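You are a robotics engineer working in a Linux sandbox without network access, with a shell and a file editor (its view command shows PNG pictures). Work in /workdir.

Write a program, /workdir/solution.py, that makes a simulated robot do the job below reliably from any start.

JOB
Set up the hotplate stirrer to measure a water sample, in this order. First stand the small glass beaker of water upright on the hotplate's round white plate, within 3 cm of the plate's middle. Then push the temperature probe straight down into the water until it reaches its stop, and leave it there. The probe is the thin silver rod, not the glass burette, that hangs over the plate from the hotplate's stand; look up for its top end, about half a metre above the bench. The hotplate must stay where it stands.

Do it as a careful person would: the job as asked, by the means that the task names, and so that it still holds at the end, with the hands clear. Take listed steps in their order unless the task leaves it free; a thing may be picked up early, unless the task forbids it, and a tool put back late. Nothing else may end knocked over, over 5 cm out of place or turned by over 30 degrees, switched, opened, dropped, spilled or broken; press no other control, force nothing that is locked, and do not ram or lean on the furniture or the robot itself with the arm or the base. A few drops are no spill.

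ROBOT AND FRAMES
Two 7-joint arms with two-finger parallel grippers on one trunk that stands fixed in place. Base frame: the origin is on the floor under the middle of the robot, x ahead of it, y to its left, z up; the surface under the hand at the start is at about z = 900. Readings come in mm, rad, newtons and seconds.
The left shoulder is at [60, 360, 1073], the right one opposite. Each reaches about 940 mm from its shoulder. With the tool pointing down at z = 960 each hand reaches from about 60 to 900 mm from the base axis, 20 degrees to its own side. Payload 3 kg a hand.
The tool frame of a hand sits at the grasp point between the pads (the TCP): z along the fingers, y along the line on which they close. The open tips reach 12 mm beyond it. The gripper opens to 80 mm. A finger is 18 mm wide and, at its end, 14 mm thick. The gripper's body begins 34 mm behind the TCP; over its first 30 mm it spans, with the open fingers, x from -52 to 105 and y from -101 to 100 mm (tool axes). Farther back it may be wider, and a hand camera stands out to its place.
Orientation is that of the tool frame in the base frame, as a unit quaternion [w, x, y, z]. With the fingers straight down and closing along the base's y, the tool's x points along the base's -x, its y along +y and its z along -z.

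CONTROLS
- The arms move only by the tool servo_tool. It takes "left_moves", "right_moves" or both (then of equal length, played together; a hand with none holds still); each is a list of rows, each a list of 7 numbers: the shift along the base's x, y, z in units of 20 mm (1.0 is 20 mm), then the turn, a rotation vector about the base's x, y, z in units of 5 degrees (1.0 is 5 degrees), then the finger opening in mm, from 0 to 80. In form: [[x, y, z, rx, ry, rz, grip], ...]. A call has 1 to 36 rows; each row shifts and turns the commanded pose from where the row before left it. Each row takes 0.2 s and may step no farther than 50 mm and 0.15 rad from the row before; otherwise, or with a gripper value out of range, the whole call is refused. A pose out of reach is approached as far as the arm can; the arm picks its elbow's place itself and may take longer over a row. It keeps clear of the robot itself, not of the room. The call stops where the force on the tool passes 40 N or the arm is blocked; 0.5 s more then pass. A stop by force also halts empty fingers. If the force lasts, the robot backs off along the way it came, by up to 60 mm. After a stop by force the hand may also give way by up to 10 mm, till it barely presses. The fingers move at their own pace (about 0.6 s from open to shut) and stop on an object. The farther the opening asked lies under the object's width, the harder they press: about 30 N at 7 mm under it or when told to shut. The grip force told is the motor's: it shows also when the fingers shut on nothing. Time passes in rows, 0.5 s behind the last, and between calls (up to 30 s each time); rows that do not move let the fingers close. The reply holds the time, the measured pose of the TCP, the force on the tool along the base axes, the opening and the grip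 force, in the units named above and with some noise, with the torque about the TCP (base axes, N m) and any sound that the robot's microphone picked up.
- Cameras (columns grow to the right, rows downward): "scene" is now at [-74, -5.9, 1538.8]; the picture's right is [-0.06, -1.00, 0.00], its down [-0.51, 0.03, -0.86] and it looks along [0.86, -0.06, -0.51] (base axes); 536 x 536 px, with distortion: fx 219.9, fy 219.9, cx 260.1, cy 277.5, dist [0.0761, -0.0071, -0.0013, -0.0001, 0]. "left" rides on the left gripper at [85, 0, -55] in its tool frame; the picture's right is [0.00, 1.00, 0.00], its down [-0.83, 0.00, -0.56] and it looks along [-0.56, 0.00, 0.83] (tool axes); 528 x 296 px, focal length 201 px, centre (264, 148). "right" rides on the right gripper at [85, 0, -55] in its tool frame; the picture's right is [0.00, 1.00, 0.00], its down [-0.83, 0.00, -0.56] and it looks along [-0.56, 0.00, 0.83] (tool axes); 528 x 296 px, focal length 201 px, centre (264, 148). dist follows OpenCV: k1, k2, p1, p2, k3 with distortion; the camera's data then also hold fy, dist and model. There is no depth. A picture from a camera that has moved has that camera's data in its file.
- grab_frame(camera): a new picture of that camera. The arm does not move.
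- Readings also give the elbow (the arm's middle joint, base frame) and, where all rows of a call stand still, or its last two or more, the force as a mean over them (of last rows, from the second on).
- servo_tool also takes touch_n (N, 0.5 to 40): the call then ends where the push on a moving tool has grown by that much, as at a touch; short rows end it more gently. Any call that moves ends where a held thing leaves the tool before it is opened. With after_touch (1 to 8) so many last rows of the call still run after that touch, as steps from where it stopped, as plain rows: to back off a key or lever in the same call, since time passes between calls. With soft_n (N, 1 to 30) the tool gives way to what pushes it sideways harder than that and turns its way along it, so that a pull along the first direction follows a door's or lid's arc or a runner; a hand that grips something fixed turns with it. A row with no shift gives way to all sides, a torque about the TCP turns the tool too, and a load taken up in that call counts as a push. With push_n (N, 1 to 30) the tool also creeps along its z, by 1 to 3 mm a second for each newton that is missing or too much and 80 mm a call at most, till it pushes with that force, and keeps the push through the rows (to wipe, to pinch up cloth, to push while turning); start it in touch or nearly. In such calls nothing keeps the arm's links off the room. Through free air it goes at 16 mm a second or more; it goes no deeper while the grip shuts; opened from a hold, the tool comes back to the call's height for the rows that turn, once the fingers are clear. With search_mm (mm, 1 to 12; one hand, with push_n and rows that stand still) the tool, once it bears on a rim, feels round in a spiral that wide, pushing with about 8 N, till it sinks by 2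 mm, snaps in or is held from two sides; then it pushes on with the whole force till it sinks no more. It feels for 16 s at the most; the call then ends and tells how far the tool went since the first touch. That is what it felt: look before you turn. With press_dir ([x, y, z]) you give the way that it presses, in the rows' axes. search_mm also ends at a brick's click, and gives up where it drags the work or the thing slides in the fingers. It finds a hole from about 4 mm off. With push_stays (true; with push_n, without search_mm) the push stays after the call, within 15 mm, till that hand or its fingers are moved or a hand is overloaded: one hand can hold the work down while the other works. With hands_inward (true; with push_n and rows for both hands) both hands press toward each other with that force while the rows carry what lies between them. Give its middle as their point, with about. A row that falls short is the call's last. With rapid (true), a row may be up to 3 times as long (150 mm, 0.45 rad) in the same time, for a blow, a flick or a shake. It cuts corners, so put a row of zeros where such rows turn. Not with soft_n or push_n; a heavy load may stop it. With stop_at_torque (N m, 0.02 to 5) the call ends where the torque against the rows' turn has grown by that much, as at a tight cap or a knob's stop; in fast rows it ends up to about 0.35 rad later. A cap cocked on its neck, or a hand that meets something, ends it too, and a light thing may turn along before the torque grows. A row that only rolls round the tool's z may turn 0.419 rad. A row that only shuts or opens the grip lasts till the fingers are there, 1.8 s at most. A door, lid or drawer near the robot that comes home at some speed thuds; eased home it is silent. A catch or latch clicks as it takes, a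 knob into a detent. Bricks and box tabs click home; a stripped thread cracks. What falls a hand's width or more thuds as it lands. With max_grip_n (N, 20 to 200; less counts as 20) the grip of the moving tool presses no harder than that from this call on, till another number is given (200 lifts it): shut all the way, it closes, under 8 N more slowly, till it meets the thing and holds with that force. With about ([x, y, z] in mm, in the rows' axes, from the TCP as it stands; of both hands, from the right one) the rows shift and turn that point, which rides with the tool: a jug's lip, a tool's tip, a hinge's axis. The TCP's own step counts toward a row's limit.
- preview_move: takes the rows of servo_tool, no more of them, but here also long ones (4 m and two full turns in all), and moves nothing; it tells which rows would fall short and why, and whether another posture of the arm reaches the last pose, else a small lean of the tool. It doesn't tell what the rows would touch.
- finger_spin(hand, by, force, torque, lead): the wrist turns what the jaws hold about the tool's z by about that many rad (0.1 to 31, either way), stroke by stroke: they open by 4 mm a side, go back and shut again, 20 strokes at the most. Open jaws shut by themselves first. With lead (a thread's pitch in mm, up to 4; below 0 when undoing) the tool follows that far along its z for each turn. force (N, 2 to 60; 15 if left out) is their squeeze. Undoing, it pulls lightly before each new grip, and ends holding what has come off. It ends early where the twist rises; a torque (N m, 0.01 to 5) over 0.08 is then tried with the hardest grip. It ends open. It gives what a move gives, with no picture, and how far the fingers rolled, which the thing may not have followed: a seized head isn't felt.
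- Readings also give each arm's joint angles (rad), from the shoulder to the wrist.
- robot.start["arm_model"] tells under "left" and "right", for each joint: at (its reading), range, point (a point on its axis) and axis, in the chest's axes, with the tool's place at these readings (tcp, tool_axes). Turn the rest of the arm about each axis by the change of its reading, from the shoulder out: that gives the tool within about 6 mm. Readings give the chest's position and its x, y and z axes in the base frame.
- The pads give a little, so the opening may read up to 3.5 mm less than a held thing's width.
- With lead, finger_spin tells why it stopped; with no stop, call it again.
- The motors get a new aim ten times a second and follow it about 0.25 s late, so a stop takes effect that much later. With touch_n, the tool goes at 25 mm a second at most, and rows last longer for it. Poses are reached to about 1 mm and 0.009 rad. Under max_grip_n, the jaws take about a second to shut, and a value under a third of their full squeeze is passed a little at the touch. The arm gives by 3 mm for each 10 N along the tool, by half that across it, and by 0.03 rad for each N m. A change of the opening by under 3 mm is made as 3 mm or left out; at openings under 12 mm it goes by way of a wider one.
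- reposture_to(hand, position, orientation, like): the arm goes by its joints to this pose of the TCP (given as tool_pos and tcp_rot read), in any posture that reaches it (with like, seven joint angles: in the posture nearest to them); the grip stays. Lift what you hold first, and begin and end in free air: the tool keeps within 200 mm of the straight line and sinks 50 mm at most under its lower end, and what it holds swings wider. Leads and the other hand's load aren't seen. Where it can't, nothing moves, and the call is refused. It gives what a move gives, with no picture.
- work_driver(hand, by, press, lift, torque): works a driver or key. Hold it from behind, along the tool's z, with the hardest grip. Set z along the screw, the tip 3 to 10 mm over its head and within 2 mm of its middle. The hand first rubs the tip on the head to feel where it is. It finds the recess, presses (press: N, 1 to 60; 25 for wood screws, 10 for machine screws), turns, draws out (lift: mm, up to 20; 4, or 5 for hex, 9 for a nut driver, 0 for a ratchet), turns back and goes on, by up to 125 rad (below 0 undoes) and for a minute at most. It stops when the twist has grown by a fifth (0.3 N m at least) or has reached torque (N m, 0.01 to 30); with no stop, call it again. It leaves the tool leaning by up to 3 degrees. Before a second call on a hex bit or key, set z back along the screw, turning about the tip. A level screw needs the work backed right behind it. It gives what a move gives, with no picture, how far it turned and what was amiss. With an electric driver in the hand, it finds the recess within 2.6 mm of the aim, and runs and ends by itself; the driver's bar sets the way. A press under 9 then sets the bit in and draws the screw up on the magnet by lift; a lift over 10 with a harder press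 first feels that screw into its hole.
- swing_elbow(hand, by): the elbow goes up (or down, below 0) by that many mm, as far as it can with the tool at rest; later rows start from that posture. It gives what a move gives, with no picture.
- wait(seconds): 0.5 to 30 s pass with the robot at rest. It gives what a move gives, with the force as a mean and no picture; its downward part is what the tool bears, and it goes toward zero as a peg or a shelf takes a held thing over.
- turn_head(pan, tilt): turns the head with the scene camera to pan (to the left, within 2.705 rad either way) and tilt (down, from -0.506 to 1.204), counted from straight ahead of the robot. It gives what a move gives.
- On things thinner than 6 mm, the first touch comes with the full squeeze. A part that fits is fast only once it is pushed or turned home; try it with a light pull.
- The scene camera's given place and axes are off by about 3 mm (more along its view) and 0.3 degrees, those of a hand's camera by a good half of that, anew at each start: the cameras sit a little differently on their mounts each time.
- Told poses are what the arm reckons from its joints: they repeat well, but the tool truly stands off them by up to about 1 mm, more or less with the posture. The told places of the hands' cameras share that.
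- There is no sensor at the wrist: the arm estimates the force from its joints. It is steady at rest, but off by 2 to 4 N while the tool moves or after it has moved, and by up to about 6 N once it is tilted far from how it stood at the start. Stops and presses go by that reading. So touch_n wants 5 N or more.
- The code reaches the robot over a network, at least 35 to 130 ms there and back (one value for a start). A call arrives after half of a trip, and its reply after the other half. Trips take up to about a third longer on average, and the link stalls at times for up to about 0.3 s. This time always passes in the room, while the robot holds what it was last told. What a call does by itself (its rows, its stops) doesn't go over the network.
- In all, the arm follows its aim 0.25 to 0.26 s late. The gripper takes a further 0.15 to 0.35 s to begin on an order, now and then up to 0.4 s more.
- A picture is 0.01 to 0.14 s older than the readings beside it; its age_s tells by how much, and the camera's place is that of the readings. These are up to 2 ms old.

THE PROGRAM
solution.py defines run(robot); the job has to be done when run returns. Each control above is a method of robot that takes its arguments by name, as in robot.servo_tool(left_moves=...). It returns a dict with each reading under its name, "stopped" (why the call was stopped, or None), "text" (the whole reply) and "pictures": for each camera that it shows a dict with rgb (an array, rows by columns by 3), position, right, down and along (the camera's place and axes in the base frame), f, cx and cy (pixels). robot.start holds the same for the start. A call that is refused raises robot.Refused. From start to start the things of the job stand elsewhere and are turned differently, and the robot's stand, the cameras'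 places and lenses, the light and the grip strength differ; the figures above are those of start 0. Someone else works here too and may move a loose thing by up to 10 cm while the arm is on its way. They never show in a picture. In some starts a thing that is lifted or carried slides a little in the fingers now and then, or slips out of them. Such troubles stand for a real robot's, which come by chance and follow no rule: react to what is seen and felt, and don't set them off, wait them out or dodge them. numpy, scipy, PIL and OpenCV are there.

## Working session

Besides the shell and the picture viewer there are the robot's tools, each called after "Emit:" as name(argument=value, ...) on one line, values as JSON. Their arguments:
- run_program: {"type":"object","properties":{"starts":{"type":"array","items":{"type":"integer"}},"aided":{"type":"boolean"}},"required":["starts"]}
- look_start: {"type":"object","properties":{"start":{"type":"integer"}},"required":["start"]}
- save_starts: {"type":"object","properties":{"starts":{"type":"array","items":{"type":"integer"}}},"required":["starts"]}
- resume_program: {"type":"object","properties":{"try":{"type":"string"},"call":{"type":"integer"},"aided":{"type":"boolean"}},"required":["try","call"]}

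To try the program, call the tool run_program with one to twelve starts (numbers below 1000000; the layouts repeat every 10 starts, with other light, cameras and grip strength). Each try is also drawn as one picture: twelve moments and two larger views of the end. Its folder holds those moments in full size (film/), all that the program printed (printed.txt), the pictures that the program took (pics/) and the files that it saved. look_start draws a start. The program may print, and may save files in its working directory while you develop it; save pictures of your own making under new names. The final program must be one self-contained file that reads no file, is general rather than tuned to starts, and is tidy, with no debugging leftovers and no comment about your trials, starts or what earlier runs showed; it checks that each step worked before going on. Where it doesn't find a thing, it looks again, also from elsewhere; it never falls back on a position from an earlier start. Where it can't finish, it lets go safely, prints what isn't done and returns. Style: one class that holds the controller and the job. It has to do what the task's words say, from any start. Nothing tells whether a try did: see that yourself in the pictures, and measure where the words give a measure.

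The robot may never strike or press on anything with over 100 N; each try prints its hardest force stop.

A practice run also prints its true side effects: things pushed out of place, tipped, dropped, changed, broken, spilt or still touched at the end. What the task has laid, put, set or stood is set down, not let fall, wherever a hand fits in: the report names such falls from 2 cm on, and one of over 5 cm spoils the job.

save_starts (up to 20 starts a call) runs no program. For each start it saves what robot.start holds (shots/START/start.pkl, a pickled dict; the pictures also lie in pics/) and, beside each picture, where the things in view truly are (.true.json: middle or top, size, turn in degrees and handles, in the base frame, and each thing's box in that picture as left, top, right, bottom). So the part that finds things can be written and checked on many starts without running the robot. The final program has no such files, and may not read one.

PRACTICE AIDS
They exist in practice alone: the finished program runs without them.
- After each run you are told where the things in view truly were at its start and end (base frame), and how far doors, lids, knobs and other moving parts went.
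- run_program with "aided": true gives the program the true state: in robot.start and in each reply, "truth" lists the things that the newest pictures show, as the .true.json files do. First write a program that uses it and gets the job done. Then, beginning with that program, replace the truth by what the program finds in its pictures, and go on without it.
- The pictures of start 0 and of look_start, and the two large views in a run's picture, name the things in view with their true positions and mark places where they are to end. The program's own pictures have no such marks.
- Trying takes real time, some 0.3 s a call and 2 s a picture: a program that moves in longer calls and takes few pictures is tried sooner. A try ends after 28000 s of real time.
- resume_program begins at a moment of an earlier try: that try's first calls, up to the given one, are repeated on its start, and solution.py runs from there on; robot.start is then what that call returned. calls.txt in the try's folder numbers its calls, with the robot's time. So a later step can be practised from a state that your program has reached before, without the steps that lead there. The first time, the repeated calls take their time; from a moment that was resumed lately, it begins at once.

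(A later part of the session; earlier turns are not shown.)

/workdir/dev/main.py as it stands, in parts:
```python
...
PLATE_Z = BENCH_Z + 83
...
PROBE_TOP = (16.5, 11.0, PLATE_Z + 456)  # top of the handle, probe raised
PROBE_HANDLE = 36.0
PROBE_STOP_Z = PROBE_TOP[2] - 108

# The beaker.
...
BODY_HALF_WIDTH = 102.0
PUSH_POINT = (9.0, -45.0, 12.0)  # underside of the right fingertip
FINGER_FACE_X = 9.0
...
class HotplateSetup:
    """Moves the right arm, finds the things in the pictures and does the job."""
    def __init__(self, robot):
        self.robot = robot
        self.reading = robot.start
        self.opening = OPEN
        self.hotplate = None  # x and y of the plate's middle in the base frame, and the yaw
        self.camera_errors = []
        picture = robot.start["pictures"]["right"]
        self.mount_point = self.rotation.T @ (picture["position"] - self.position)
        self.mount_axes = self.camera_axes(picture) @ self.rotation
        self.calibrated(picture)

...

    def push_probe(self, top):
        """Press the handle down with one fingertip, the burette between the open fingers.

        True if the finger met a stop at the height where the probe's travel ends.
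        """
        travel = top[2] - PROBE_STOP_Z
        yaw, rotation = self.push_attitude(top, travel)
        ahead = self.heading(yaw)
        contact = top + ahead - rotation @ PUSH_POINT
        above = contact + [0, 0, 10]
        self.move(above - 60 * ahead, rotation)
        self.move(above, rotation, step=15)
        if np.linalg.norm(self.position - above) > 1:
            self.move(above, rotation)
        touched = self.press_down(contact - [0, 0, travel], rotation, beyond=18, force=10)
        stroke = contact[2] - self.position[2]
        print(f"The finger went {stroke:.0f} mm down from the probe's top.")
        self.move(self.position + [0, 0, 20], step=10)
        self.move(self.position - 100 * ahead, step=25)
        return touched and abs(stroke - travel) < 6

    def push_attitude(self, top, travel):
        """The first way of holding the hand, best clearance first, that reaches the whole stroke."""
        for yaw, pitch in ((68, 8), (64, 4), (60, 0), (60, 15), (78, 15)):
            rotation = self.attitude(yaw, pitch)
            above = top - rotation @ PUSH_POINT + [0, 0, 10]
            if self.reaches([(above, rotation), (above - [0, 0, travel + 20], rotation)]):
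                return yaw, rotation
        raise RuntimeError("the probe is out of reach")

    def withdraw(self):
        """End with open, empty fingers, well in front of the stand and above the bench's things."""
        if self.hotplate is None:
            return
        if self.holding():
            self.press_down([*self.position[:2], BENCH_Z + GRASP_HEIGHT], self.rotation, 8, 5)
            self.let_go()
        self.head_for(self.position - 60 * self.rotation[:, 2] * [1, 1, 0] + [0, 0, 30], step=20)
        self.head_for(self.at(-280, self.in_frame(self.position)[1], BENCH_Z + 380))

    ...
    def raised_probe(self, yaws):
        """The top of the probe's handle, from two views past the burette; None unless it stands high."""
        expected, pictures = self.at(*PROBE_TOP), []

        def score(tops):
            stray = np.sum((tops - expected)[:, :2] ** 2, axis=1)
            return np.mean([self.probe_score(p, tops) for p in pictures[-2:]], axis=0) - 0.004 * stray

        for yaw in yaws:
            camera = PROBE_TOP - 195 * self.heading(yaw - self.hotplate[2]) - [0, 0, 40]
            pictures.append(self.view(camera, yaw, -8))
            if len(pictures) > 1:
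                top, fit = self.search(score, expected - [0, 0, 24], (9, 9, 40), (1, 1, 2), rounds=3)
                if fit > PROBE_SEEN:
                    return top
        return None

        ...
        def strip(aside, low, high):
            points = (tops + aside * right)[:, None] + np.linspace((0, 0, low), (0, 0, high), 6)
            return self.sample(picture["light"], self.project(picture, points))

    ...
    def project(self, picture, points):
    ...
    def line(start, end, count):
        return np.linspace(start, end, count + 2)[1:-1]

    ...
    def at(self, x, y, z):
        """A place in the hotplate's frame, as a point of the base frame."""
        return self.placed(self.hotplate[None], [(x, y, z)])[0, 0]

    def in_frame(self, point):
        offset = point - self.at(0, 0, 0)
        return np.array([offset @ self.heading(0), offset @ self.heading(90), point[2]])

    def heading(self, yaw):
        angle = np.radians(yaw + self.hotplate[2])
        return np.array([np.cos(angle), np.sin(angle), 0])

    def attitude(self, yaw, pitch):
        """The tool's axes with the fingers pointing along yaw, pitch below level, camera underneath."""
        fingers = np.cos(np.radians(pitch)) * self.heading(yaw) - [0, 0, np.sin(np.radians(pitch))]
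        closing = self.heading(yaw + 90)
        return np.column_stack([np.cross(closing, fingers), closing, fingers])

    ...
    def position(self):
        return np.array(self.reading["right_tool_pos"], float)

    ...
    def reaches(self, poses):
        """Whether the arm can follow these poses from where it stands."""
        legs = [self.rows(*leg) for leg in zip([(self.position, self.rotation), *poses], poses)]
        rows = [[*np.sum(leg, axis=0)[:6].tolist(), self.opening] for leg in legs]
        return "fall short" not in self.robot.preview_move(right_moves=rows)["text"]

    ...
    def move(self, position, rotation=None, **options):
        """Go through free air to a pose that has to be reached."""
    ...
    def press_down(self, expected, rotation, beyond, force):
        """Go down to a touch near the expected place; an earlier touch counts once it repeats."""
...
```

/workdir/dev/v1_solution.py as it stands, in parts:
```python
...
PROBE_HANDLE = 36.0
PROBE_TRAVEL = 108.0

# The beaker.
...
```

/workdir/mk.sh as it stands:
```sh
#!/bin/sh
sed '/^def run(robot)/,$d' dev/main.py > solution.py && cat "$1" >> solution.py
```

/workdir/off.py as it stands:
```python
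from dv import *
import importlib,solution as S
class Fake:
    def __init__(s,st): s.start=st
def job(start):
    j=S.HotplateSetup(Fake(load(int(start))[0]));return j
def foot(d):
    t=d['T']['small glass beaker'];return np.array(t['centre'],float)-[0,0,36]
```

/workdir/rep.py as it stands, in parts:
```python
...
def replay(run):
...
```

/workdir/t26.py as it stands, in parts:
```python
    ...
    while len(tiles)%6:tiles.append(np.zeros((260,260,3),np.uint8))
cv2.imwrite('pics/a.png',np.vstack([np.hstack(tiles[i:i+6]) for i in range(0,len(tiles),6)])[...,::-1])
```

Emit:
run_program(starts=[21,26])

```text
start 21: the program ran to its end; ended at 115 s after 80 calls; force stops 0; side effects: burette was pushed out of place; burette came off; picture: runs/020_start21/film.png
truly, at the start (base frame, mm): small glass beaker middle [560.0, -22.0, 936.0], turned -129.0 degrees; round hot plate top [813.0, 21.0, 983.0], turned -90.0 degrees; temperature probe middle [830.0, 32.0, 1350.0], slid to 0.0 (shut 0.0, open 108.0); plastic stopper middle [745.0, 533.0, 1109.0], turned -90.0 degrees; round flask middle [613.0, -181.0, 1017.0], turned 123.0 degrees; volumetric flask middle [618.0, 376.0, 967.0], turned -3.0 degrees; volumetric flask middle [609.0, 424.0, 969.0], turned -50.0 degrees; mantle knob middle [722.0, -353.0, 964.0], turned to 0.0 degrees (shut 0.0, open 270.0); volumetric flask middle [674.0, 372.0, 969.0], turned -29.0 degrees; stoppered tube middle [745.0, 533.0, 1007.0], turned -90.0 degrees; volumetric flask middle [684.0, 451.0, 967.0], turned -16.0 degrees; volumetric flask middle [727.0, 369.0, 970.0], turned 5.0 degrees; burette middle [804.0, 23.0, 1278.0], turned -90.0 degrees; volumetric flask middle [743.0, 458.0, 966.0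], turned -42.0 degrees; heating mantle middle [805.0, -312.0, 974.0], turned -90.0 degrees; nozzle cap middle [719.0, 633.0, 1035.0], turned -40.0 degrees
truly, at the end (base frame, mm): small glass beaker middle [826.0, 22.0, 1019.0], turned -122.0 degrees; round hot plate top [813.0, 22.0, 983.0], turned -90.0 degrees; temperature probe middle [830.0, 32.0, 1242.0], slid to 108.0 (shut 0.0, open 108.0); burette middle [813.0, 17.0, 1196.0], turned -100.0 degrees; plastic stopper middle [745.0, 533.0, 1109.0], turned -90.0 degrees; round flask middle [613.0, -181.0, 1017.0], turned 123.0 degrees; volumetric flask middle [618.0, 376.0, 967.0], turned -3.0 degrees; burette valve middle [827.0, -8.0, 1069.0], turned to 0.3 degrees (shut 0.0, open 180.0); volumetric flask middle [609.0, 424.0, 969.0], turned -50.0 degrees; stir knob middle [683.0, 3.0, 951.0], turned to 0.0 degrees (shut 0.0, open 270.0); volumetric flask middle [674.0, 372.0, 969.0], turned -29.0 degrees; stoppered tube middle [745.0, 533.0, 1007.0], turned -90.0 degrees; heat knob middle [683.0, 69.0, 951.0], turned to 0.0 degrees (shut 0.0, open 270.0); volumetric flask middle [684.0, 451.0, 967.0], turned -16.0 degrees; volumetric flask middle [727.0, 369.0, 970.0], turned 5.0 degrees; hotplate power switch middle [748.0, -64.0, 930.0], turned to 0.0 degrees (shut 0.0, open 24.0)
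truly, parts that move: temperature probe slides from 0 (shut) to 108 (open) mm: 0 at the start, 0 to 108 on the way, 108 at the end; mantle knob turns from 0 (shut) to 270 (open) degrees: 0 at the start, 0 to 0 on the way, 0 at the end; burette valve turns from 0 (shut) to 180 (open) degrees: 0 at the start, 0 to 0.3 on the way, 0.3 at the end; stir knob turns from 0 (shut) to 270 (open) degrees: 0 at the start, 0 to 0 on the way, 0 at the end; heat knob turns from 0 (shut) to 270 (open) degrees: 0 at the start, 0 to 0 on the way, 0 at the end; hotplate power switch turns from 0 (shut) to 24 (open) degrees: 0 at the start, 0 to 0 on the way, 0 at the end; pear funnel stopcock turns from 0 (shut) to 90 (open) degrees: 90 at the start, 90 to 90 on the way, 90 at the end; top stirrer drawer unit drawer slides from 0 (shut) to 475 (open) mm: 0 at the start, 0 to 0 on the way, 0 at the end
The plate's middle is at x 812, y 21.
The beaker stands 16 mm from the plate's middle and 4 mm from the probe's line.
top [  16.7   11.  1439.5]
The finger went 127 mm down from the probe's top.
stop felt False
top [  17.    11.5 1440. ]
The finger went 44 mm down from the probe's top.
stop felt False
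top [  17.    11.5 1440. ]
The finger went 110 mm down from the probe's top.
stop felt True
The beaker stands 14 mm from the plate's middle and 9 mm from the probe's line.
Done: the beaker stands on the plate and the probe is down at its stop.

start 26: the program ran to its end; ended at 111 s after 79 calls; force stops 0; side effects: none; picture: runs/020_start26/film.png
truly, at the start (base frame, mm): small glass beaker middle [452.0, 84.0, 936.0], turned -8.0 degrees; round hot plate top [713.0, 21.0, 983.0], turned -90.0 degrees; temperature probe middle [730.0, 32.0, 1350.0], slid to 0.0 (shut 0.0, open 108.0); plastic stopper middle [645.0, 533.0, 1109.0], turned -90.0 degrees; mantle knob middle [622.0, -353.0, 964.0], turned to 0.0 degrees (shut 0.0, open 270.0); stoppered tube middle [645.0, 533.0, 1007.0], turned -90.0 degrees; burette middle [704.0, 23.0, 1278.0], turned -90.0 degrees; volumetric flask middle [574.0, 372.0, 969.0], turned -29.0 degrees; volumetric flask middle [627.0, 369.0, 970.0], turned 5.0 degrees; round flask middle [513.0, -181.0, 1017.0], turned 123.0 degrees; volumetric flask middle [518.0, 376.0, 967.0], turned -3.0 degrees; heating mantle middle [705.0, -312.0, 974.0], turned -90.0 degrees; volumetric flask middle [509.0, 424.0, 969.0], turned -50.0 degrees; volumetric flask middle [584.0, 451.0, 967.0], turned -16.0 degrees; volumetric flask middle [692.0, 375.0, 972.0], turned -21.0 degrees; volumetric flask middle [643.0, 458.0, 966.0], turned -42.0 degrees
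truly, at the end (base frame, mm): small glass beaker middle [724.0, 31.0, 1019.0], turned -9.0 degrees; round hot plate top [713.0, 22.0, 983.0], turned -90.0 degrees; temperature probe middle [730.0, 32.0, 1242.0], slid to 108.0 (shut 0.0, open 108.0); plastic stopper middle [645.0, 533.0, 1109.0], turned -90.0 degrees; burette middle [704.0, 23.0, 1278.0], turned -90.0 degrees; round flask middle [513.0, -181.0, 1017.0], turned 123.0 degrees; burette valve middle [712.0, 4.0, 1150.0], turned to 0.0 degrees (shut 0.0, open 180.0); stoppered tube middle [645.0, 533.0, 1007.0], turned -90.0 degrees; volumetric flask middle [574.0, 372.0, 969.0], turned -29.0 degrees; volumetric flask middle [627.0, 369.0, 970.0], turned 5.0 degrees; volumetric flask middle [518.0, 376.0, 967.0], turned -3.0 degrees; stir knob middle [583.0, 3.0, 951.0], turned to 0.0 degrees (shut 0.0, open 270.0); volumetric flask middle [509.0, 424.0, 969.0], turned -50.0 degrees; volumetric flask middle [584.0, 451.0, 967.0], turned -16.0 degrees; volumetric flask middle [692.0, 375.0, 972.0], turned -21.0 degrees; volumetric flask middle [643.0, 458.0, 966.0], turned -42.0 degrees
truly, parts that move: temperature probe slides from 0 (shut) to 108 (open) mm: 0 at the start, 0 to 108 on the way, 108 at the end; mantle knob turns from 0 (shut) to 270 (open) degrees: 0 at the start, 0 to 0 on the way, 0 at the end; burette valve turns from 0 (shut) to 180 (open) degrees: 0 at the start, 0 to 0 on the way, 0 at the end; stir knob turns from 0 (shut) to 270 (open) degrees: 0 at the start, 0 to 0 on the way, 0 at the end; heat knob turns from 0 (shut) to 270 (open) degrees: 0 at the start, 0 to 0 on the way, 0 at the end; hotplate power switch turns from 0 (shut) to 24 (open) degrees: 0 at the start, 0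 to 0 on the way, 0 at the end; pear funnel stopcock turns from 0 (shut) to 90 (open) degrees: 90 at the start, 90 to 90 on the way, 90 at the end; top stirrer drawer unit drawer slides from 0 (shut) to 475 (open) mm: 0 at the start, 0 to 0 on the way, 0 at the end
The plate's middle is at x 712, y 21.
The beaker stands 14 mm from the plate's middle and 6 mm from the probe's line.
top [  17.2   10.7 1439. ]
The finger went 127 mm down from the probe's top.
stop felt False
top [  17.    10.2 1438.5]
The finger went 42 mm down from the probe's top.
stop felt False
top [  15.5   11.5 1434. ]
The finger went 105 mm down from the probe's top.
stop felt True
The beaker stands 14 mm from the plate's middle and 6 mm from the probe's line.
Done: the beaker stands on the plate and the probe is down at its stop.
```

```bash
cd /workdir && cp dev/main.py solution.py && sed -n '36,80p' runs/020_start21/calls.txt | sed 's/ s servo_tool//;s/ s / /' | tr '\n' ';'; cat > t30.py <<'E'
import sys
from rep import *
import cv2
tiles=[]
for run in sys.argv[1:]:
    j,L=replay(run)
    for k,f,q in L:
        if k!='probe':continue
        top=j.at(*S.PROBE_TOP);v=top-q['position']
        c=j.project(q,(top-[0,0,80])[None])[0].astype(int)
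        im=np.ascontiguousarray(q['rgb'][max(c[1]-110,0):max(c[1]-110,0)+220,c[0]-45:c[0]+45][::-1,::-1])
        im=cv2.resize(im,(180,440),interpolation=cv2.INTER_CUBIC)
        cv2.putText(im,'%s %d'%(f[-13:-10],np.degrees(np.arctan2(v[1],v[0]))),(2,14),0,0.5,(255,255,0),1)
        tiles.append(im)
cv2.imwrite('pics/a.png',np.vstack([np.hstack(tiles[:8]),np.hstack(tiles[8:16])])[...,::-1])
E
python3 t30.py runs/020_start21 runs/020_start26
```

```text
36 51.6 grab_frame;37 53.2;38 55.4;39 55.5 grab_frame;40 57.0;41 57.1 grab_frame;42 57.2 preview_move;43 58.7;44 60.2;45 67.8;46 68.7;47 70.1;48 71.6;49 71.7 grab_frame;50 73.0;51 73.1 grab_frame;52 73.3 preview_move;53 75.4;54 77.1;55 78.0;56 81.4;57 82.5;58 84.2;59 85.7;60 85.8 grab_frame;61 87.8;62 87.8 grab_frame;63 88.0 preview_move;64 89.4;65 92.7;66 93.4;67 100.5;68 101.5;69 102.8;70 104.2;71 104.3 grab_frame;72 106.2;73 106.2 grab_frame;74 109.1;75 110.8;76 110.8 grab_frame;77 112.2;78 112.2 grab_frame;79 113.4;80 115.4;
```

View /workdir/pics/a.png

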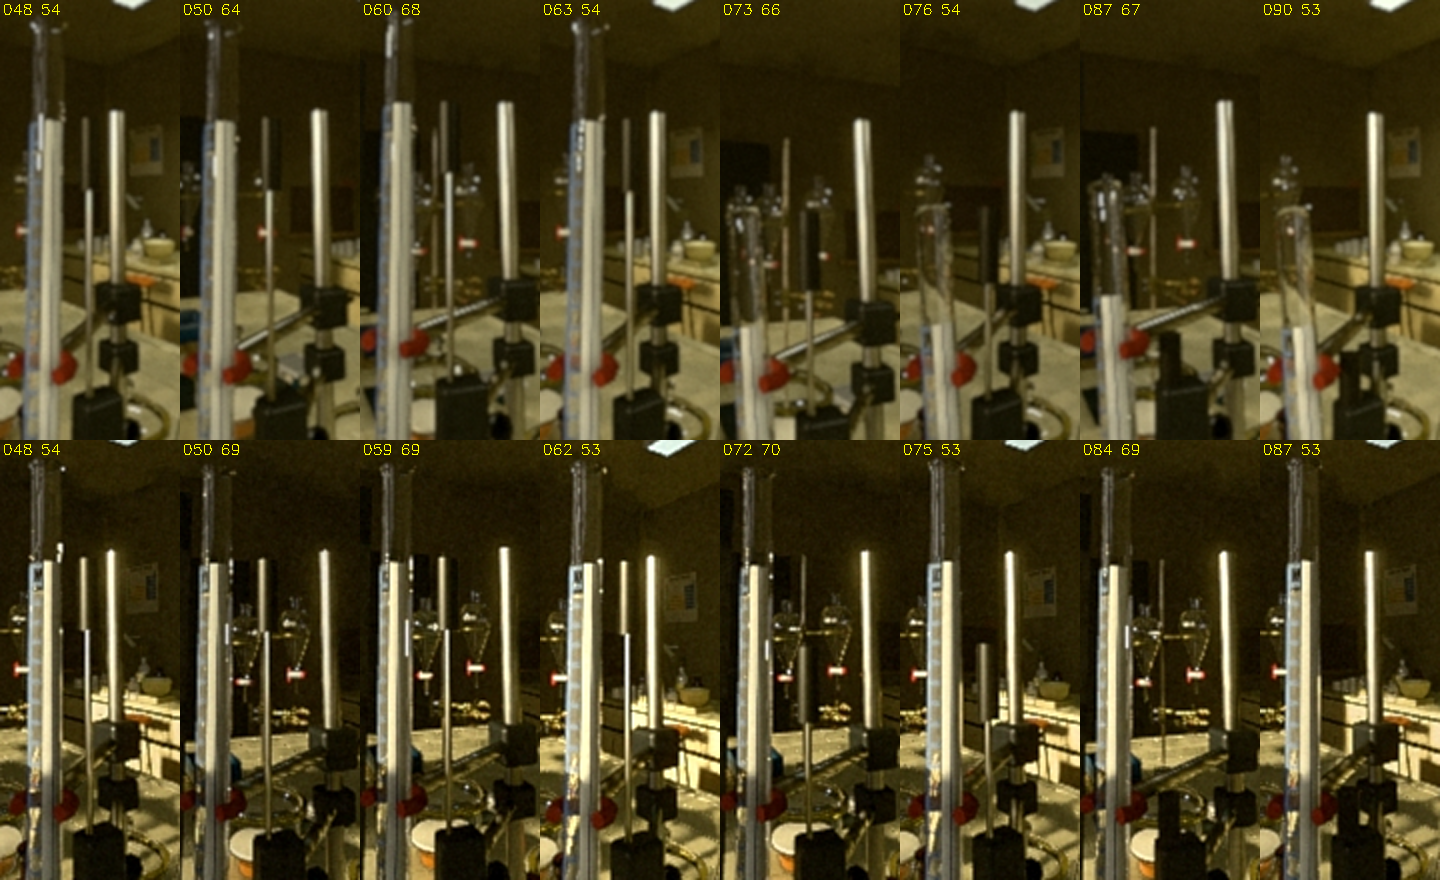

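```bash
cd /workdir && cat > dev/h3.py <<'E'
def run(robot):
    j=HotplateSetup(robot)
    j.hotplate=np.array([812.3,21,0.])
    real=j.servo
    def show(tag):
        R=j.rotation;z=R[:,2]
        print(tag,j.in_frame(j.position).round(1),'yaw %.1f pitch %.1f roll %.1f'%(np.degrees(np.arctan2(z[1],z[0])),-np.degrees(np.arcsin(z[2])),np.degrees(np.arcsin(R[2,1]))),j.reading['right_wrist_force'],j.reading['right_joint angles'],j.reading['stopped'])
    show('start')
    def servo(p,r,step=40,**o):
        s=real(p,r,step,**o);show('to %s'%j.in_frame(np.array(p)).round(1));t=j.reading['text'].split('time_s')[0]
        if t.strip():print('   ',t[:300])
        robot.grab_frame(camera='right');return s
    j.servo=servo
    rp=j.press_down
    j.press_down=lambda e,rot,beyond,force:rp(e+[0,0,65],rot,0,force)
    j.push_probe(j.at(17,11.5,1440))
E
./mk.sh dev/h3.py
```

```text
(no output)
```

Emit:
resume_program(try="020_start21", call=51)

```text
start 21: the program ran to its end; ended at 85 s after 13 calls; force stops 0; side effects: burette came off; picture: runs/021_start21/film.png
truly, at the start (base frame, mm): small glass beaker middle [560.0, -22.0, 936.0], turned -129.0 degrees; round hot plate top [813.0, 21.0, 983.0], turned -90.0 degrees; temperature probe middle [830.0, 32.0, 1350.0], slid to 0.0 (shut 0.0, open 108.0); plastic stopper middle [745.0, 533.0, 1109.0], turned -90.0 degrees; round flask middle [613.0, -181.0, 1017.0], turned 123.0 degrees; volumetric flask middle [618.0, 376.0, 967.0], turned -3.0 degrees; volumetric flask middle [609.0, 424.0, 969.0], turned -50.0 degrees; mantle knob middle [722.0, -353.0, 964.0], turned to 0.0 degrees (shut 0.0, open 270.0); volumetric flask middle [674.0, 372.0, 969.0], turned -29.0 degrees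; stoppered tube middle [745.0, 533.0, 1007.0], turned -90.0 degrees; volumetric flask middle [684.0, 451.0, 967.0], turned -16.0 degrees; volumetric flask middle [727.0, 369.0, 970.0], turned 5.0 degrees; burette middle [804.0, 23.0, 1278.0], turned -90.0 degrees; volumetric flask middle [743.0, 458.0, 966.0], turned -42.0 degrees; heating mantle middle [805.0, -312.0, 974.0], turned -90.0 degrees; nozzle cap middle [719.0, 633.0, 1035.0], turned -40.0 degrees
truly, at the end (base frame, mm): small glass beaker middle [826.0, 29.0, 1019.0], turned -124.0 degrees; round hot plate top [813.0, 22.0, 983.0], turned -90.0 degrees; temperature probe middle [830.0, 32.0, 1309.0], slid to 41.1 (shut 0.0, open 108.0); burette middle [806.0, 18.0, 1256.0], turned -94.0 degrees; burette valve middle [818.0, -11.0, 1131.0], turned to 0.0 degrees (shut 0.0, open 180.0); plastic stopper middle [745.0, 533.0, 1109.0], turned -90.0 degrees; volumetric flask middle [618.0, 376.0, 967.0], turned -3.0 degrees; volumetric flask middle [609.0, 424.0, 969.0], turned -50.0 degrees; volumetric flask middle [674.0, 372.0, 969.0], turned -29.0 degrees; stoppered tube middle [745.0, 533.0, 1007.0], turned -90.0 degrees; volumetric flask middle [684.0, 451.0, 967.0], turned -16.0 degrees; volumetric flask middle [727.0, 369.0, 970.0], turned 5.0 degrees; volumetric flask middle [743.0, 458.0, 966.0], turned -42.0 degrees; nozzle cap middle [719.0, 633.0, 1035.0], turned -40.0 degrees; volumetric flask middle [792.0, 375.0, 972.0], turned -21.0 degrees; small separating funnel middle [534.0, 173.0, 923.0], turned -93.0 degrees
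truly, parts that move: temperature probe slides from 0 (shut) to 108 (open) mm: 0 at the start, 0 to 41.1 on the way, 41.1 at the end; mantle knob turns from 0 (shut) to 270 (open) degrees: 0 at the start, 0 to 0 on the way, 0 at the end; burette valve turns from 0 (shut) to 180 (open) degrees: 0 at the start, 0 to 0 on the way, 0 at the end; stir knob turns from 0 (shut) to 270 (open) degrees: 0 at the start, 0 to 0 on the way, 0 at the end; heat knob turns from 0 (shut) to 270 (open) degrees: 0 at the start, 0 to 0 on the way, 0 at the end; hotplate power switch turns from 0 (shut) to 24 (open) degrees: 0 at the start, 0 to 0 on the way, 0 at the end; pear funnel stopcock turns from 0 (shut) to 90 (open) degrees: 90 at the start, 90 to 90 on the way, 90 at the end; top stirrer drawer unit drawer slides from 0 (shut) to 475 (open) mm: 0 at the start, 0 to 0 on the way, 0 at the end
start [ -46.8  -76.7 1450.9] yaw 53.9 pitch 26.2 roll -0.0 [-1.4, -3.5, 0.3] [0.042, 0.394, 0.407, 1.021, 0.527, 0.831, -0.764] None
to [ -50.8  -36.2 1460.6] [ -51.2  -35.6 1459.4] yaw 68.1 pitch 8.0 roll -0.1 [-2.1, -3.2, 1.8] [-0.068, 0.483, 0.641, 1.019, 0.923, 0.77, -1.206] None
to [ -28.3   19.4 1460.6] [ -30.9   19.5 1459.3] yaw 67.9 pitch 8.1 roll -0.1 [-2.5, -2.6, 0.6] [0.246, 0.836, 0.531, 0.422, 0.616, 0.86, -0.946] None
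to [ -28.3   19.4 1460.6] [ -29.4   19.2 1457.7] yaw 67.9 pitch 8.1 roll -0.1 [-1.8, -2.3, 0.9] [0.239, 0.829, 0.538, 0.442, 0.618, 0.853, -0.953] None
to [ -28.3   19.4 1406.6] [ -28.8   18.8 1407.5] yaw 67.9 pitch 8.0 roll -0.1 [-1.8, -2.6, 3.8] [0.054, 0.632, 0.649, 0.932, 0.836, 0.667, -1.216] None
The finger went 43 mm down from the probe's top.
to [ -28.8   18.8 1427.5] [ -28.4   17.9 1428.3] yaw 67.9 pitch 8.1 roll -0.1 [-2.8, -4.5, 0.9] [0.098, 0.665, 0.616, 0.82, 0.775, 0.714, -1.134] None
to [ -65.9  -74.8 1428.3] [ -65.9  -74.3 1427.9] yaw 67.9 pitch 7.8 roll -0.0 [-1.5, -1.7, 0.9] [-0.284, 0.34, 0.74, 1.288, 1.119, 0.778, -1.393] None
```

```bash
cd /workdir && ls runs/021_start21/pics/*right.png; python3 - <<'E'
import cv2,glob,numpy as np
F=sorted(glob.glob('/workdir/runs/021_start21/pics/*right.png'))[-6:]
T=[cv2.imread(f)[::-1,::-1] for f in F]
cv2.imwrite('/workdir/pics/a.png',np.vstack([np.hstack(T[:3]),np.hstack(T[3:])]))
E
```

```text
runs/021_start21/pics/064_right.png
runs/021_start21/pics/067_right.png
runs/021_start21/pics/069_right.png
runs/021_start21/pics/072_right.png
runs/021_start21/pics/074_right.png
runs/021_start21/pics/077_right.png
runs/021_start21/pics/079_right.png
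```

View /workdir/pics/a.png

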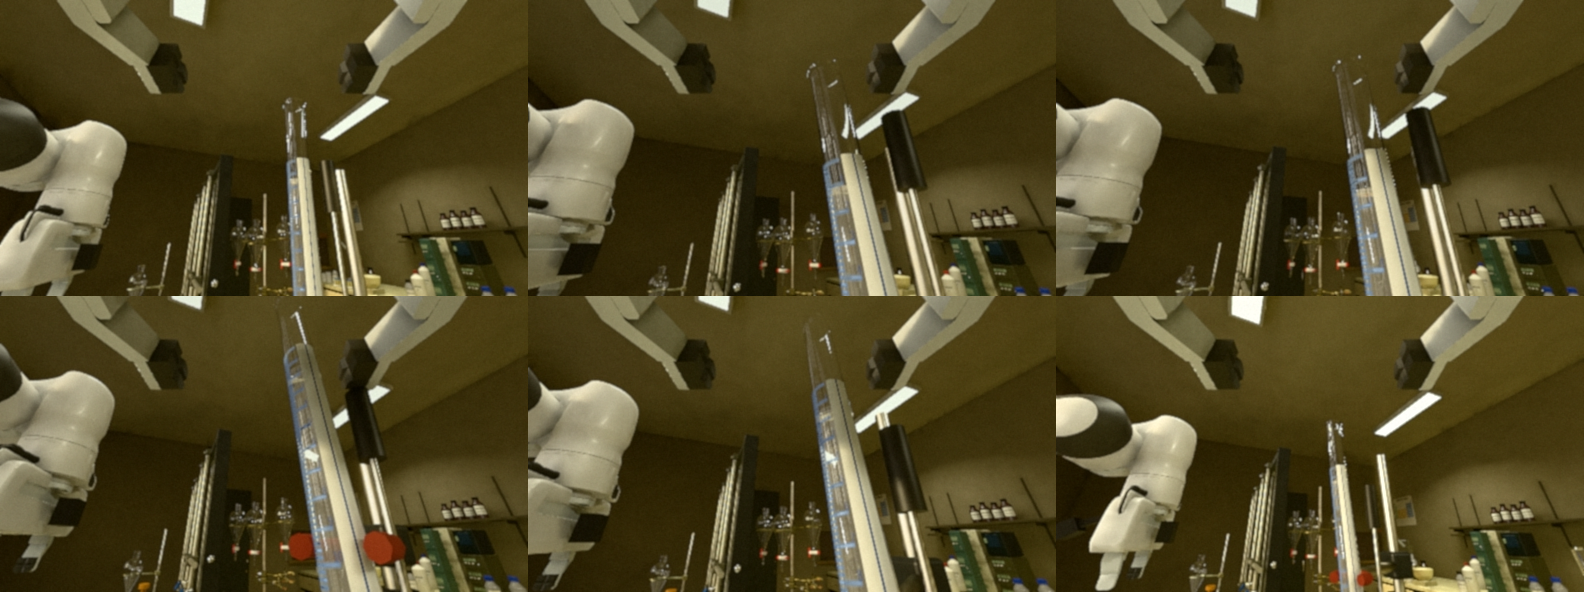

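```bash
cd /workdir && cat > dev/h4.py <<'E'
def run(robot):
    j=HotplateSetup(robot)
    j.hotplate=np.array([812.3,21,0.])
    top=j.at(*PROBE_TOP)
    for yaw in (72,68,64,60,56):
        o=[]
        for pitch in (8,4,0,-5):
            R=j.attitude(yaw,pitch);above=top+j.heading(yaw)-R@PUSH_POINT+[0,0,10]
            lo,hi=-32,64
            while hi-lo>3:
                m=(lo+hi)/2
                if j.reaches([(above-60*j.heading(yaw),R),(above,R),(above+[m,0,0],R)] if m>0 else [(above-60*j.heading(yaw),R),(above+[m,0,0],R)]):lo=m
                else:hi=m
            o.append('%d:%d'%(pitch,lo))
        print(yaw,*o)
E
./mk.sh dev/h4.py; grep grab_frame runs/019_start13/calls.txt | tail -7 | tr '\n' ';'
```

```text
61 82.9 s grab_frame;64 86.8 s grab_frame;66 88.0 s grab_frame;74 102.2 s grab_frame;76 103.5 s grab_frame;79 108.1 s grab_frame;81 109.4 s grab_frame;
```

Emit:
resume_program(try="020_start21", call=51)

```text
start 21: the program ran to its end; ended at 79 s after 100 calls; force stops 0; side effects: none; picture: runs/022_start21/film.png
truly, at the start (base frame, mm): small glass beaker middle [560.0, -22.0, 936.0], turned -129.0 degrees; round hot plate top [813.0, 21.0, 983.0], turned -90.0 degrees; temperature probe middle [830.0, 32.0, 1350.0], slid to 0.0 (shut 0.0, open 108.0); plastic stopper middle [745.0, 533.0, 1109.0], turned -90.0 degrees; round flask middle [613.0, -181.0, 1017.0], turned 123.0 degrees; volumetric flask middle [618.0, 376.0, 967.0], turned -3.0 degrees; volumetric flask middle [609.0, 424.0, 969.0], turned -50.0 degrees; mantle knob middle [722.0, -353.0, 964.0], turned to 0.0 degrees (shut 0.0, open 270.0); volumetric flask middle [674.0, 372.0, 969.0], turned -29.0 degrees; stoppered tube middle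 [745.0, 533.0, 1007.0], turned -90.0 degrees; volumetric flask middle [684.0, 451.0, 967.0], turned -16.0 degrees; volumetric flask middle [727.0, 369.0, 970.0], turned 5.0 degrees; burette middle [804.0, 23.0, 1278.0], turned -90.0 degrees; volumetric flask middle [743.0, 458.0, 966.0], turned -42.0 degrees; heating mantle middle [805.0, -312.0, 974.0], turned -90.0 degrees; nozzle cap middle [719.0, 633.0, 1035.0], turned -40.0 degrees
truly, at the end (base frame, mm): small glass beaker middle [826.0, 29.0, 1019.0], turned -124.0 degrees; round hot plate top [813.0, 21.0, 983.0], turned -90.0 degrees; temperature probe middle [830.0, 32.0, 1350.0], slid to 0.0 (shut 0.0, open 108.0); burette middle [804.0, 23.0, 1278.0], turned -90.0 degrees; burette valve middle [812.0, 4.0, 1150.0], turned to 0.0 degrees (shut 0.0, open 180.0); plastic stopper middle [745.0, 533.0, 1109.0], turned -90.0 degrees; volumetric flask middle [618.0, 376.0, 967.0], turned -3.0 degrees; volumetric flask middle [609.0, 424.0, 969.0], turned -50.0 degrees; volumetric flask middle [674.0, 372.0, 969.0], turned -29.0 degrees; stoppered tube middle [745.0, 533.0, 1007.0], turned -90.0 degrees; volumetric flask middle [684.0, 451.0, 967.0], turned -16.0 degrees; volumetric flask middle [727.0, 369.0, 970.0], turned 5.0 degrees; volumetric flask middle [743.0, 458.0, 966.0], turned -42.0 degrees; nozzle cap middle [719.0, 633.0, 1035.0], turned -40.0 degrees; volumetric flask middle [792.0, 375.0, 972.0], turned -21.0 degrees; small separating funnel middle [534.0, 173.0, 923.0], turned -93.0 degrees
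truly, parts that move: temperature probe slides from 0 (shut) to 108 (open) mm: 0 at the start, 0 to 0 on the way, 0 at the end; mantle knob turns from 0 (shut) to 270 (open) degrees: 0 at the start, 0 to 0 on the way, 0 at the end; burette valve turns from 0 (shut) to 180 (open) degrees: 0 at the start, 0 to 0 on the way, 0 at the end
72 8:-8 4:1 0:7 -5:16
68 8:1 4:7 0:16 -5:22
64 8:7 4:13 0:19 -5:28
60 8:10 4:16 0:25 -5:31
56 8:13 4:22 0:25 -5:31
```

```bash
cd /workdir && cat > dev/h5.py <<'E'
def run(robot):
    j=HotplateSetup(robot)
    j.hotplate=np.array([663,21.3,0.])
    top=j.at(*PROBE_TOP);yaw=68
    R=j.attitude(yaw,0);above=top+4*j.heading(yaw)-R@PUSH_POINT+[0,0,10]
    j.move(above-60*j.heading(yaw),R);j.move(above,R,step=5)
    for d in (0,4,6,8,9,10,11,12,13,14,16,18):
        j.move(above+d*j.heading(yaw+90),R,step=1)
        r=robot.wait(seconds=0.5)
        robot.grab_frame(camera='right')
        print(d,round((j.position-above)@j.heading(yaw+90),1),r['right_wrist_force'],end='; ')
E
./mk.sh dev/h5.py
```

```text
(no output)
```

Emit:
resume_program(try="019_start13", call=66)

```text
start 13: the program ran to its end; ended at 118 s after 38 calls; force stops 0; side effects: burette was pushed out of place; burette came off; picture: runs/023_start13/film.png
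truly, at the start (base frame, mm): small glass beaker middle [395.0, 58.0, 936.0], turned -103.0 degrees; round hot plate top [663.0, 21.0, 983.0], turned -90.0 degrees; temperature probe middle [680.0, 32.0, 1350.0], slid to 0.0 (shut 0.0, open 108.0); plastic stopper middle [595.0, 533.0, 1109.0], turned -90.0 degrees; mantle knob middle [572.0, -353.0, 964.0], turned to 0.0 degrees (shut 0.0, open 270.0); burette middle [654.0, 23.0, 1278.0], turned -90.0 degrees; stoppered tube middle [595.0, 533.0, 1007.0], turned -90.0 degrees; glass stopper middle [854.0, 403.0, 1097.0], turned -98.0 degrees; heating mantle middle [655.0, -312.0, 974.0], turned -90.0 degrees; volumetric flask middle [577.0, 369.0, 970.0], turned 5.0 degrees; glass stopper middle [866.0, 281.0, 1108.0], turned 110.0 degrees; volumetric flask middle [524.0, 372.0, 969.0], turned -29.0 degrees; volumetric flask middle [642.0, 375.0, 972.0], turned -21.0 degrees; volumetric flask middle [534.0, 451.0, 967.0], turned -16.0 degrees; round flask middle [463.0, -181.0, 1017.0], turned 123.0 degrees; volumetric flask middle [593.0, 458.0, 966.0], turned -42.0 degrees
truly, at the end (base frame, mm): small glass beaker middle [674.0, 24.0, 1019.0], turned -103.0 degrees; round hot plate top [663.0, 22.0, 983.0], turned -90.0 degrees; temperature probe middle [680.0, 32.0, 1350.0], slid to 0.1 (shut 0.0, open 108.0); burette middle [661.0, 18.0, 1196.0], turned -101.0 degrees; plastic stopper middle [595.0, 533.0, 1109.0], turned -90.0 degrees; stoppered tube middle [595.0, 533.0, 1007.0], turned -90.0 degrees; glass stopper middle [854.0, 403.0, 1097.0], turned -98.0 degrees; volumetric flask middle [577.0, 369.0, 970.0], turned 5.0 degrees; glass stopper middle [866.0, 281.0, 1108.0], turned 110.0 degrees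; volumetric flask middle [524.0, 372.0, 969.0], turned -29.0 degrees; volumetric flask middle [642.0, 375.0, 972.0], turned -21.0 degrees; volumetric flask middle [534.0, 451.0, 967.0], turned -16.0 degrees; volumetric flask middle [593.0, 458.0, 966.0], turned -42.0 degrees; volumetric flask middle [468.0, 376.0, 967.0], turned -3.0 degrees; volumetric flask middle [642.0, 459.0, 965.0], turned -8.0 degrees; volumetric flask middle [459.0, 424.0, 969.0], turned -50.0 degrees
truly, parts that move: temperature probe slides from 0 (shut) to 108 (open) mm: 0 at the start, 0 to 0.1 on the way, 0.1 at the end; mantle knob turns from 0 (shut) to 270 (open) degrees: 0 at the start, 0 to 0 on the way, 0 at the end; burette valve turns from 0 (shut) to 180 (open) degrees: 0 at the start, 0 to 0 on the way, 0 at the end; stir knob turns from 0 (shut) to 270 (open) degrees: 0 at the start, 0 to 0 on the way, 0 at the end; heat knob turns from 0 (shut) to 270 (open) degrees: 0 at the start, 0 to 0 on the way, 0 at the end; hotplate power switch turns from 0 (shut) to 24 (open) degrees: 0 at the start, 0 to 0 on the way, 0 at the end; pear funnel stopcock turns from 0 (shut) to 90 (open) degrees: 90 at the start, 90 to 90 on the way, 90 at the end; top stirrer drawer unit drawer slides from 0 (shut) to 475 (open) mm: 0 at the start, 0 to 0 on the way, 0 at the end
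0 -0.2 [1.8, 0.5, 0.0]; 4 4.4 [1.3, 0.5, -0.5]; 6 5.5 [0.9, 0.3, 0.7]; 8 7.9 [1.5, 1.3, -1.3]; 9 9.1 [2.3, 0.4, -0.9]; 10 9.9 [2.8, 0.5, -1.1]; 11 11.1 [0.7, 1.4, 0.2]; 12 12.3 [0.1, 1.0, -0.9]; 13 12.7 [0.3, 0.5, -1.6]; 14 14.0 [1.8, 1.1, -1.7]; 16 16.1 [2.0, -0.3, -1.4]; 18 18.1 [1.6, -0.4, -1.5];
```

```bash
cd /workdir && python3 - <<'E'
import cv2,glob,numpy as np
F=sorted(glob.glob('/workdir/runs/023_start13/pics/*right.png'))[-12:]
T=[cv2.resize(np.ascontiguousarray(cv2.imread(f)[::-1,::-1][0:240,270:400]),None,fx=1.8,fy=1.8) for f in F]
cv2.imwrite('/workdir/pics/a.png',np.vstack([np.hstack(T[:6]),np.hstack(T[6:])]))
E
```

```text
(no output)
```

View /workdir/pics/a.png

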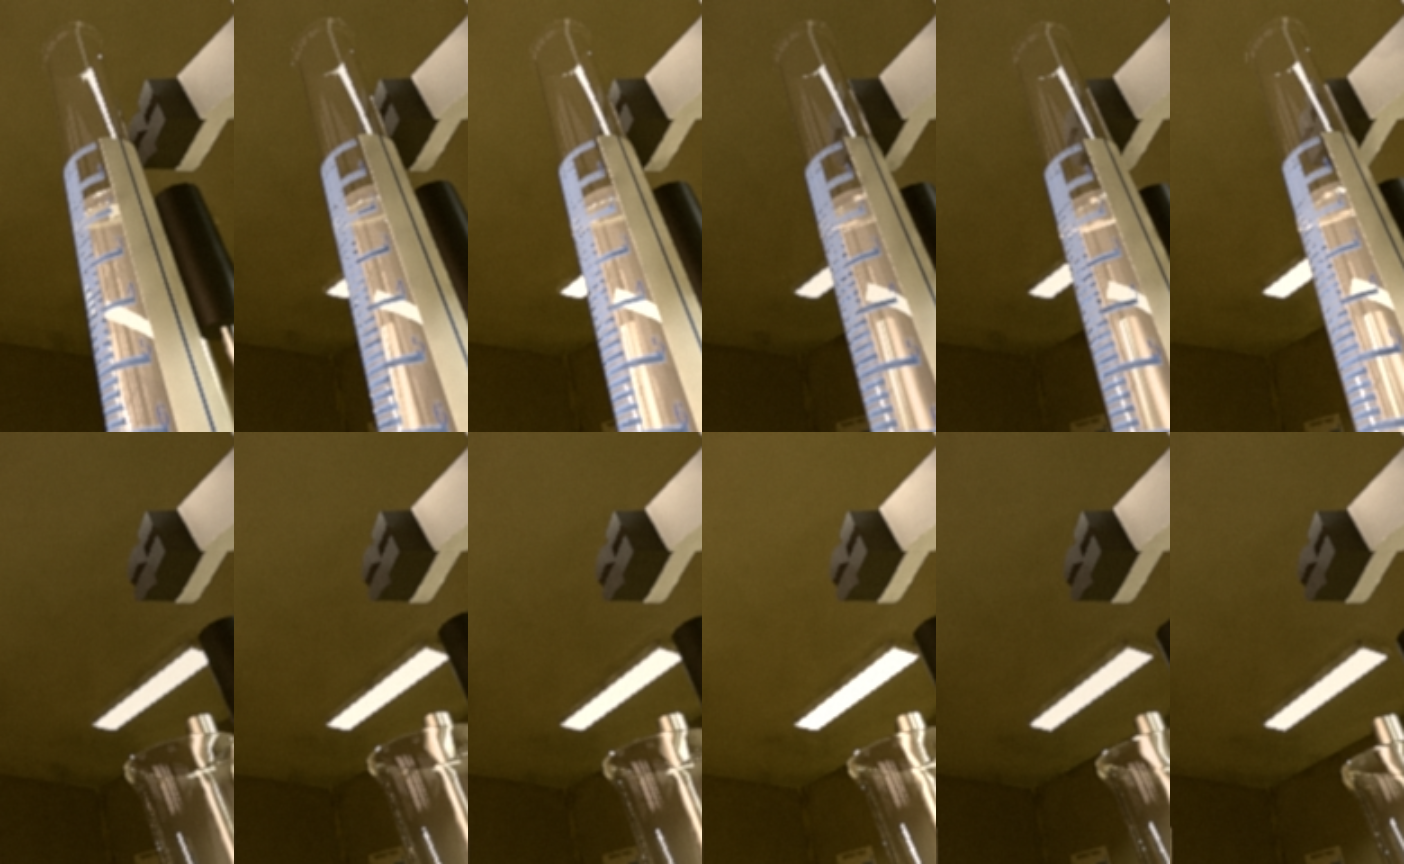

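```bash
cd /workdir && python3 - <<'E'
s=open('dev/main.py').read()
def rep(a,b):
    global s
    assert s.count(a)==1,a
    s=s.replace(a,b)
a=s.index('    def push_probe(self, top):');b=s.index('    def withdraw(self):')
s=s[:a]+'''    def push_probe(self, top):
        """Press the handle down with one fingertip. True if it met a stop where the travel ends.

        The burette stands between the open fingers, and the lightest knock frees it from its clamp.
        So the hand goes in and out slowly, where it keeps to its line.
        """
        yaw, rotation = self.push_attitude(top)
        ahead = self.heading(yaw)
        contact = top - rotation @ PUSH_POINT
        above = contact + [0, 0, 10]
        self.move(above - 60 * ahead, rotation)
        self.move(above, rotation, step=5)
        if np.linalg.norm(self.position - above) > 1:
            self.move(above, rotation)
        touched = self.press_down(contact - [0, 0, PROBE_TRAVEL], rotation, beyond=18, force=10)
        stroke = contact[2] - self.position[2]
        print(f"The finger went {stroke:.0f} mm down from the probe's top.")
        self.move(self.position + 5 * self.heading(yaw - 90) + [0, 0, 20], rotation, step=5)
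        self.move(self.position - 70 * ahead, rotation, step=10)
        return touched and abs(stroke - PROBE_TRAVEL) < 6

    def push_attitude(self, top):
        """The first way of holding the hand, best clearance first, that leaves reach to spare."""
        for yaw, pitch in ((68, 0), (62, 0), (68, 8), (60, 15), (56, 0), (56, -6)):
            rotation = self.attitude(yaw, pitch)
            above = top - rotation @ PUSH_POINT + [0, 0, 10]
            way = (above - 60 * self.heading(yaw), above + [12, 0, 0], above - [0, 0, PROBE_TRAVEL + 20])
            if self.reaches([(position, rotation) for position in way]):
                return yaw, rotation
        raise RuntimeError("the probe is out of reach")

'''+s[b:]
rep('PROBE_STOP_Z = PROBE_TOP[2] - 108\n','PROBE_TRAVEL = 108.0\n')
rep('PUSH_POINT = (9.0, -45.0, 12.0)','PUSH_POINT = (9.0, -43.5, 8.0)')
rep('''        """The top of the probe's handle, from two views past the burette; None unless it stands high."""''',
'''        """The upper end of the handle's travel, from two views; None if the handle is not seen up high."""''')
rep('''                    return top
''','''                    return np.append(top[:2], expected[2])
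''')
open('dev/main.py','w').write(s)
E
cat > dev/h6.py <<'E'
SET_DOWN_AT=(-22.0,5.0,PLATE_Z)
BEAKER_GOAL=(18.0,8.0,PLATE_Z)
PUSH_POINT=(9.0,-49.5,8.0)
def run(robot):
    j=HotplateSetup(robot)
    pa=j.push_attitude;pd=j.press_down
    def att(top):
        y,R=pa(top);print('attitude',y,round(np.degrees(-np.arcsin(R[2,2]))));return y,R
    def press(e,R,beyond,force):
        a=j.position-e;q=j.reading['right_joint angles'];t=pd(e,R,beyond,force)
        if beyond>10:print('err',a[:2].round(1),(j.position-e).round(1),q,j.reading['right_joint angles'])
        return t
    j.push_attitude=att;j.press_down=press
    j.run()
E
./mk.sh dev/h6.py; python3 -c "import solution"
```

```text
(no output)
```

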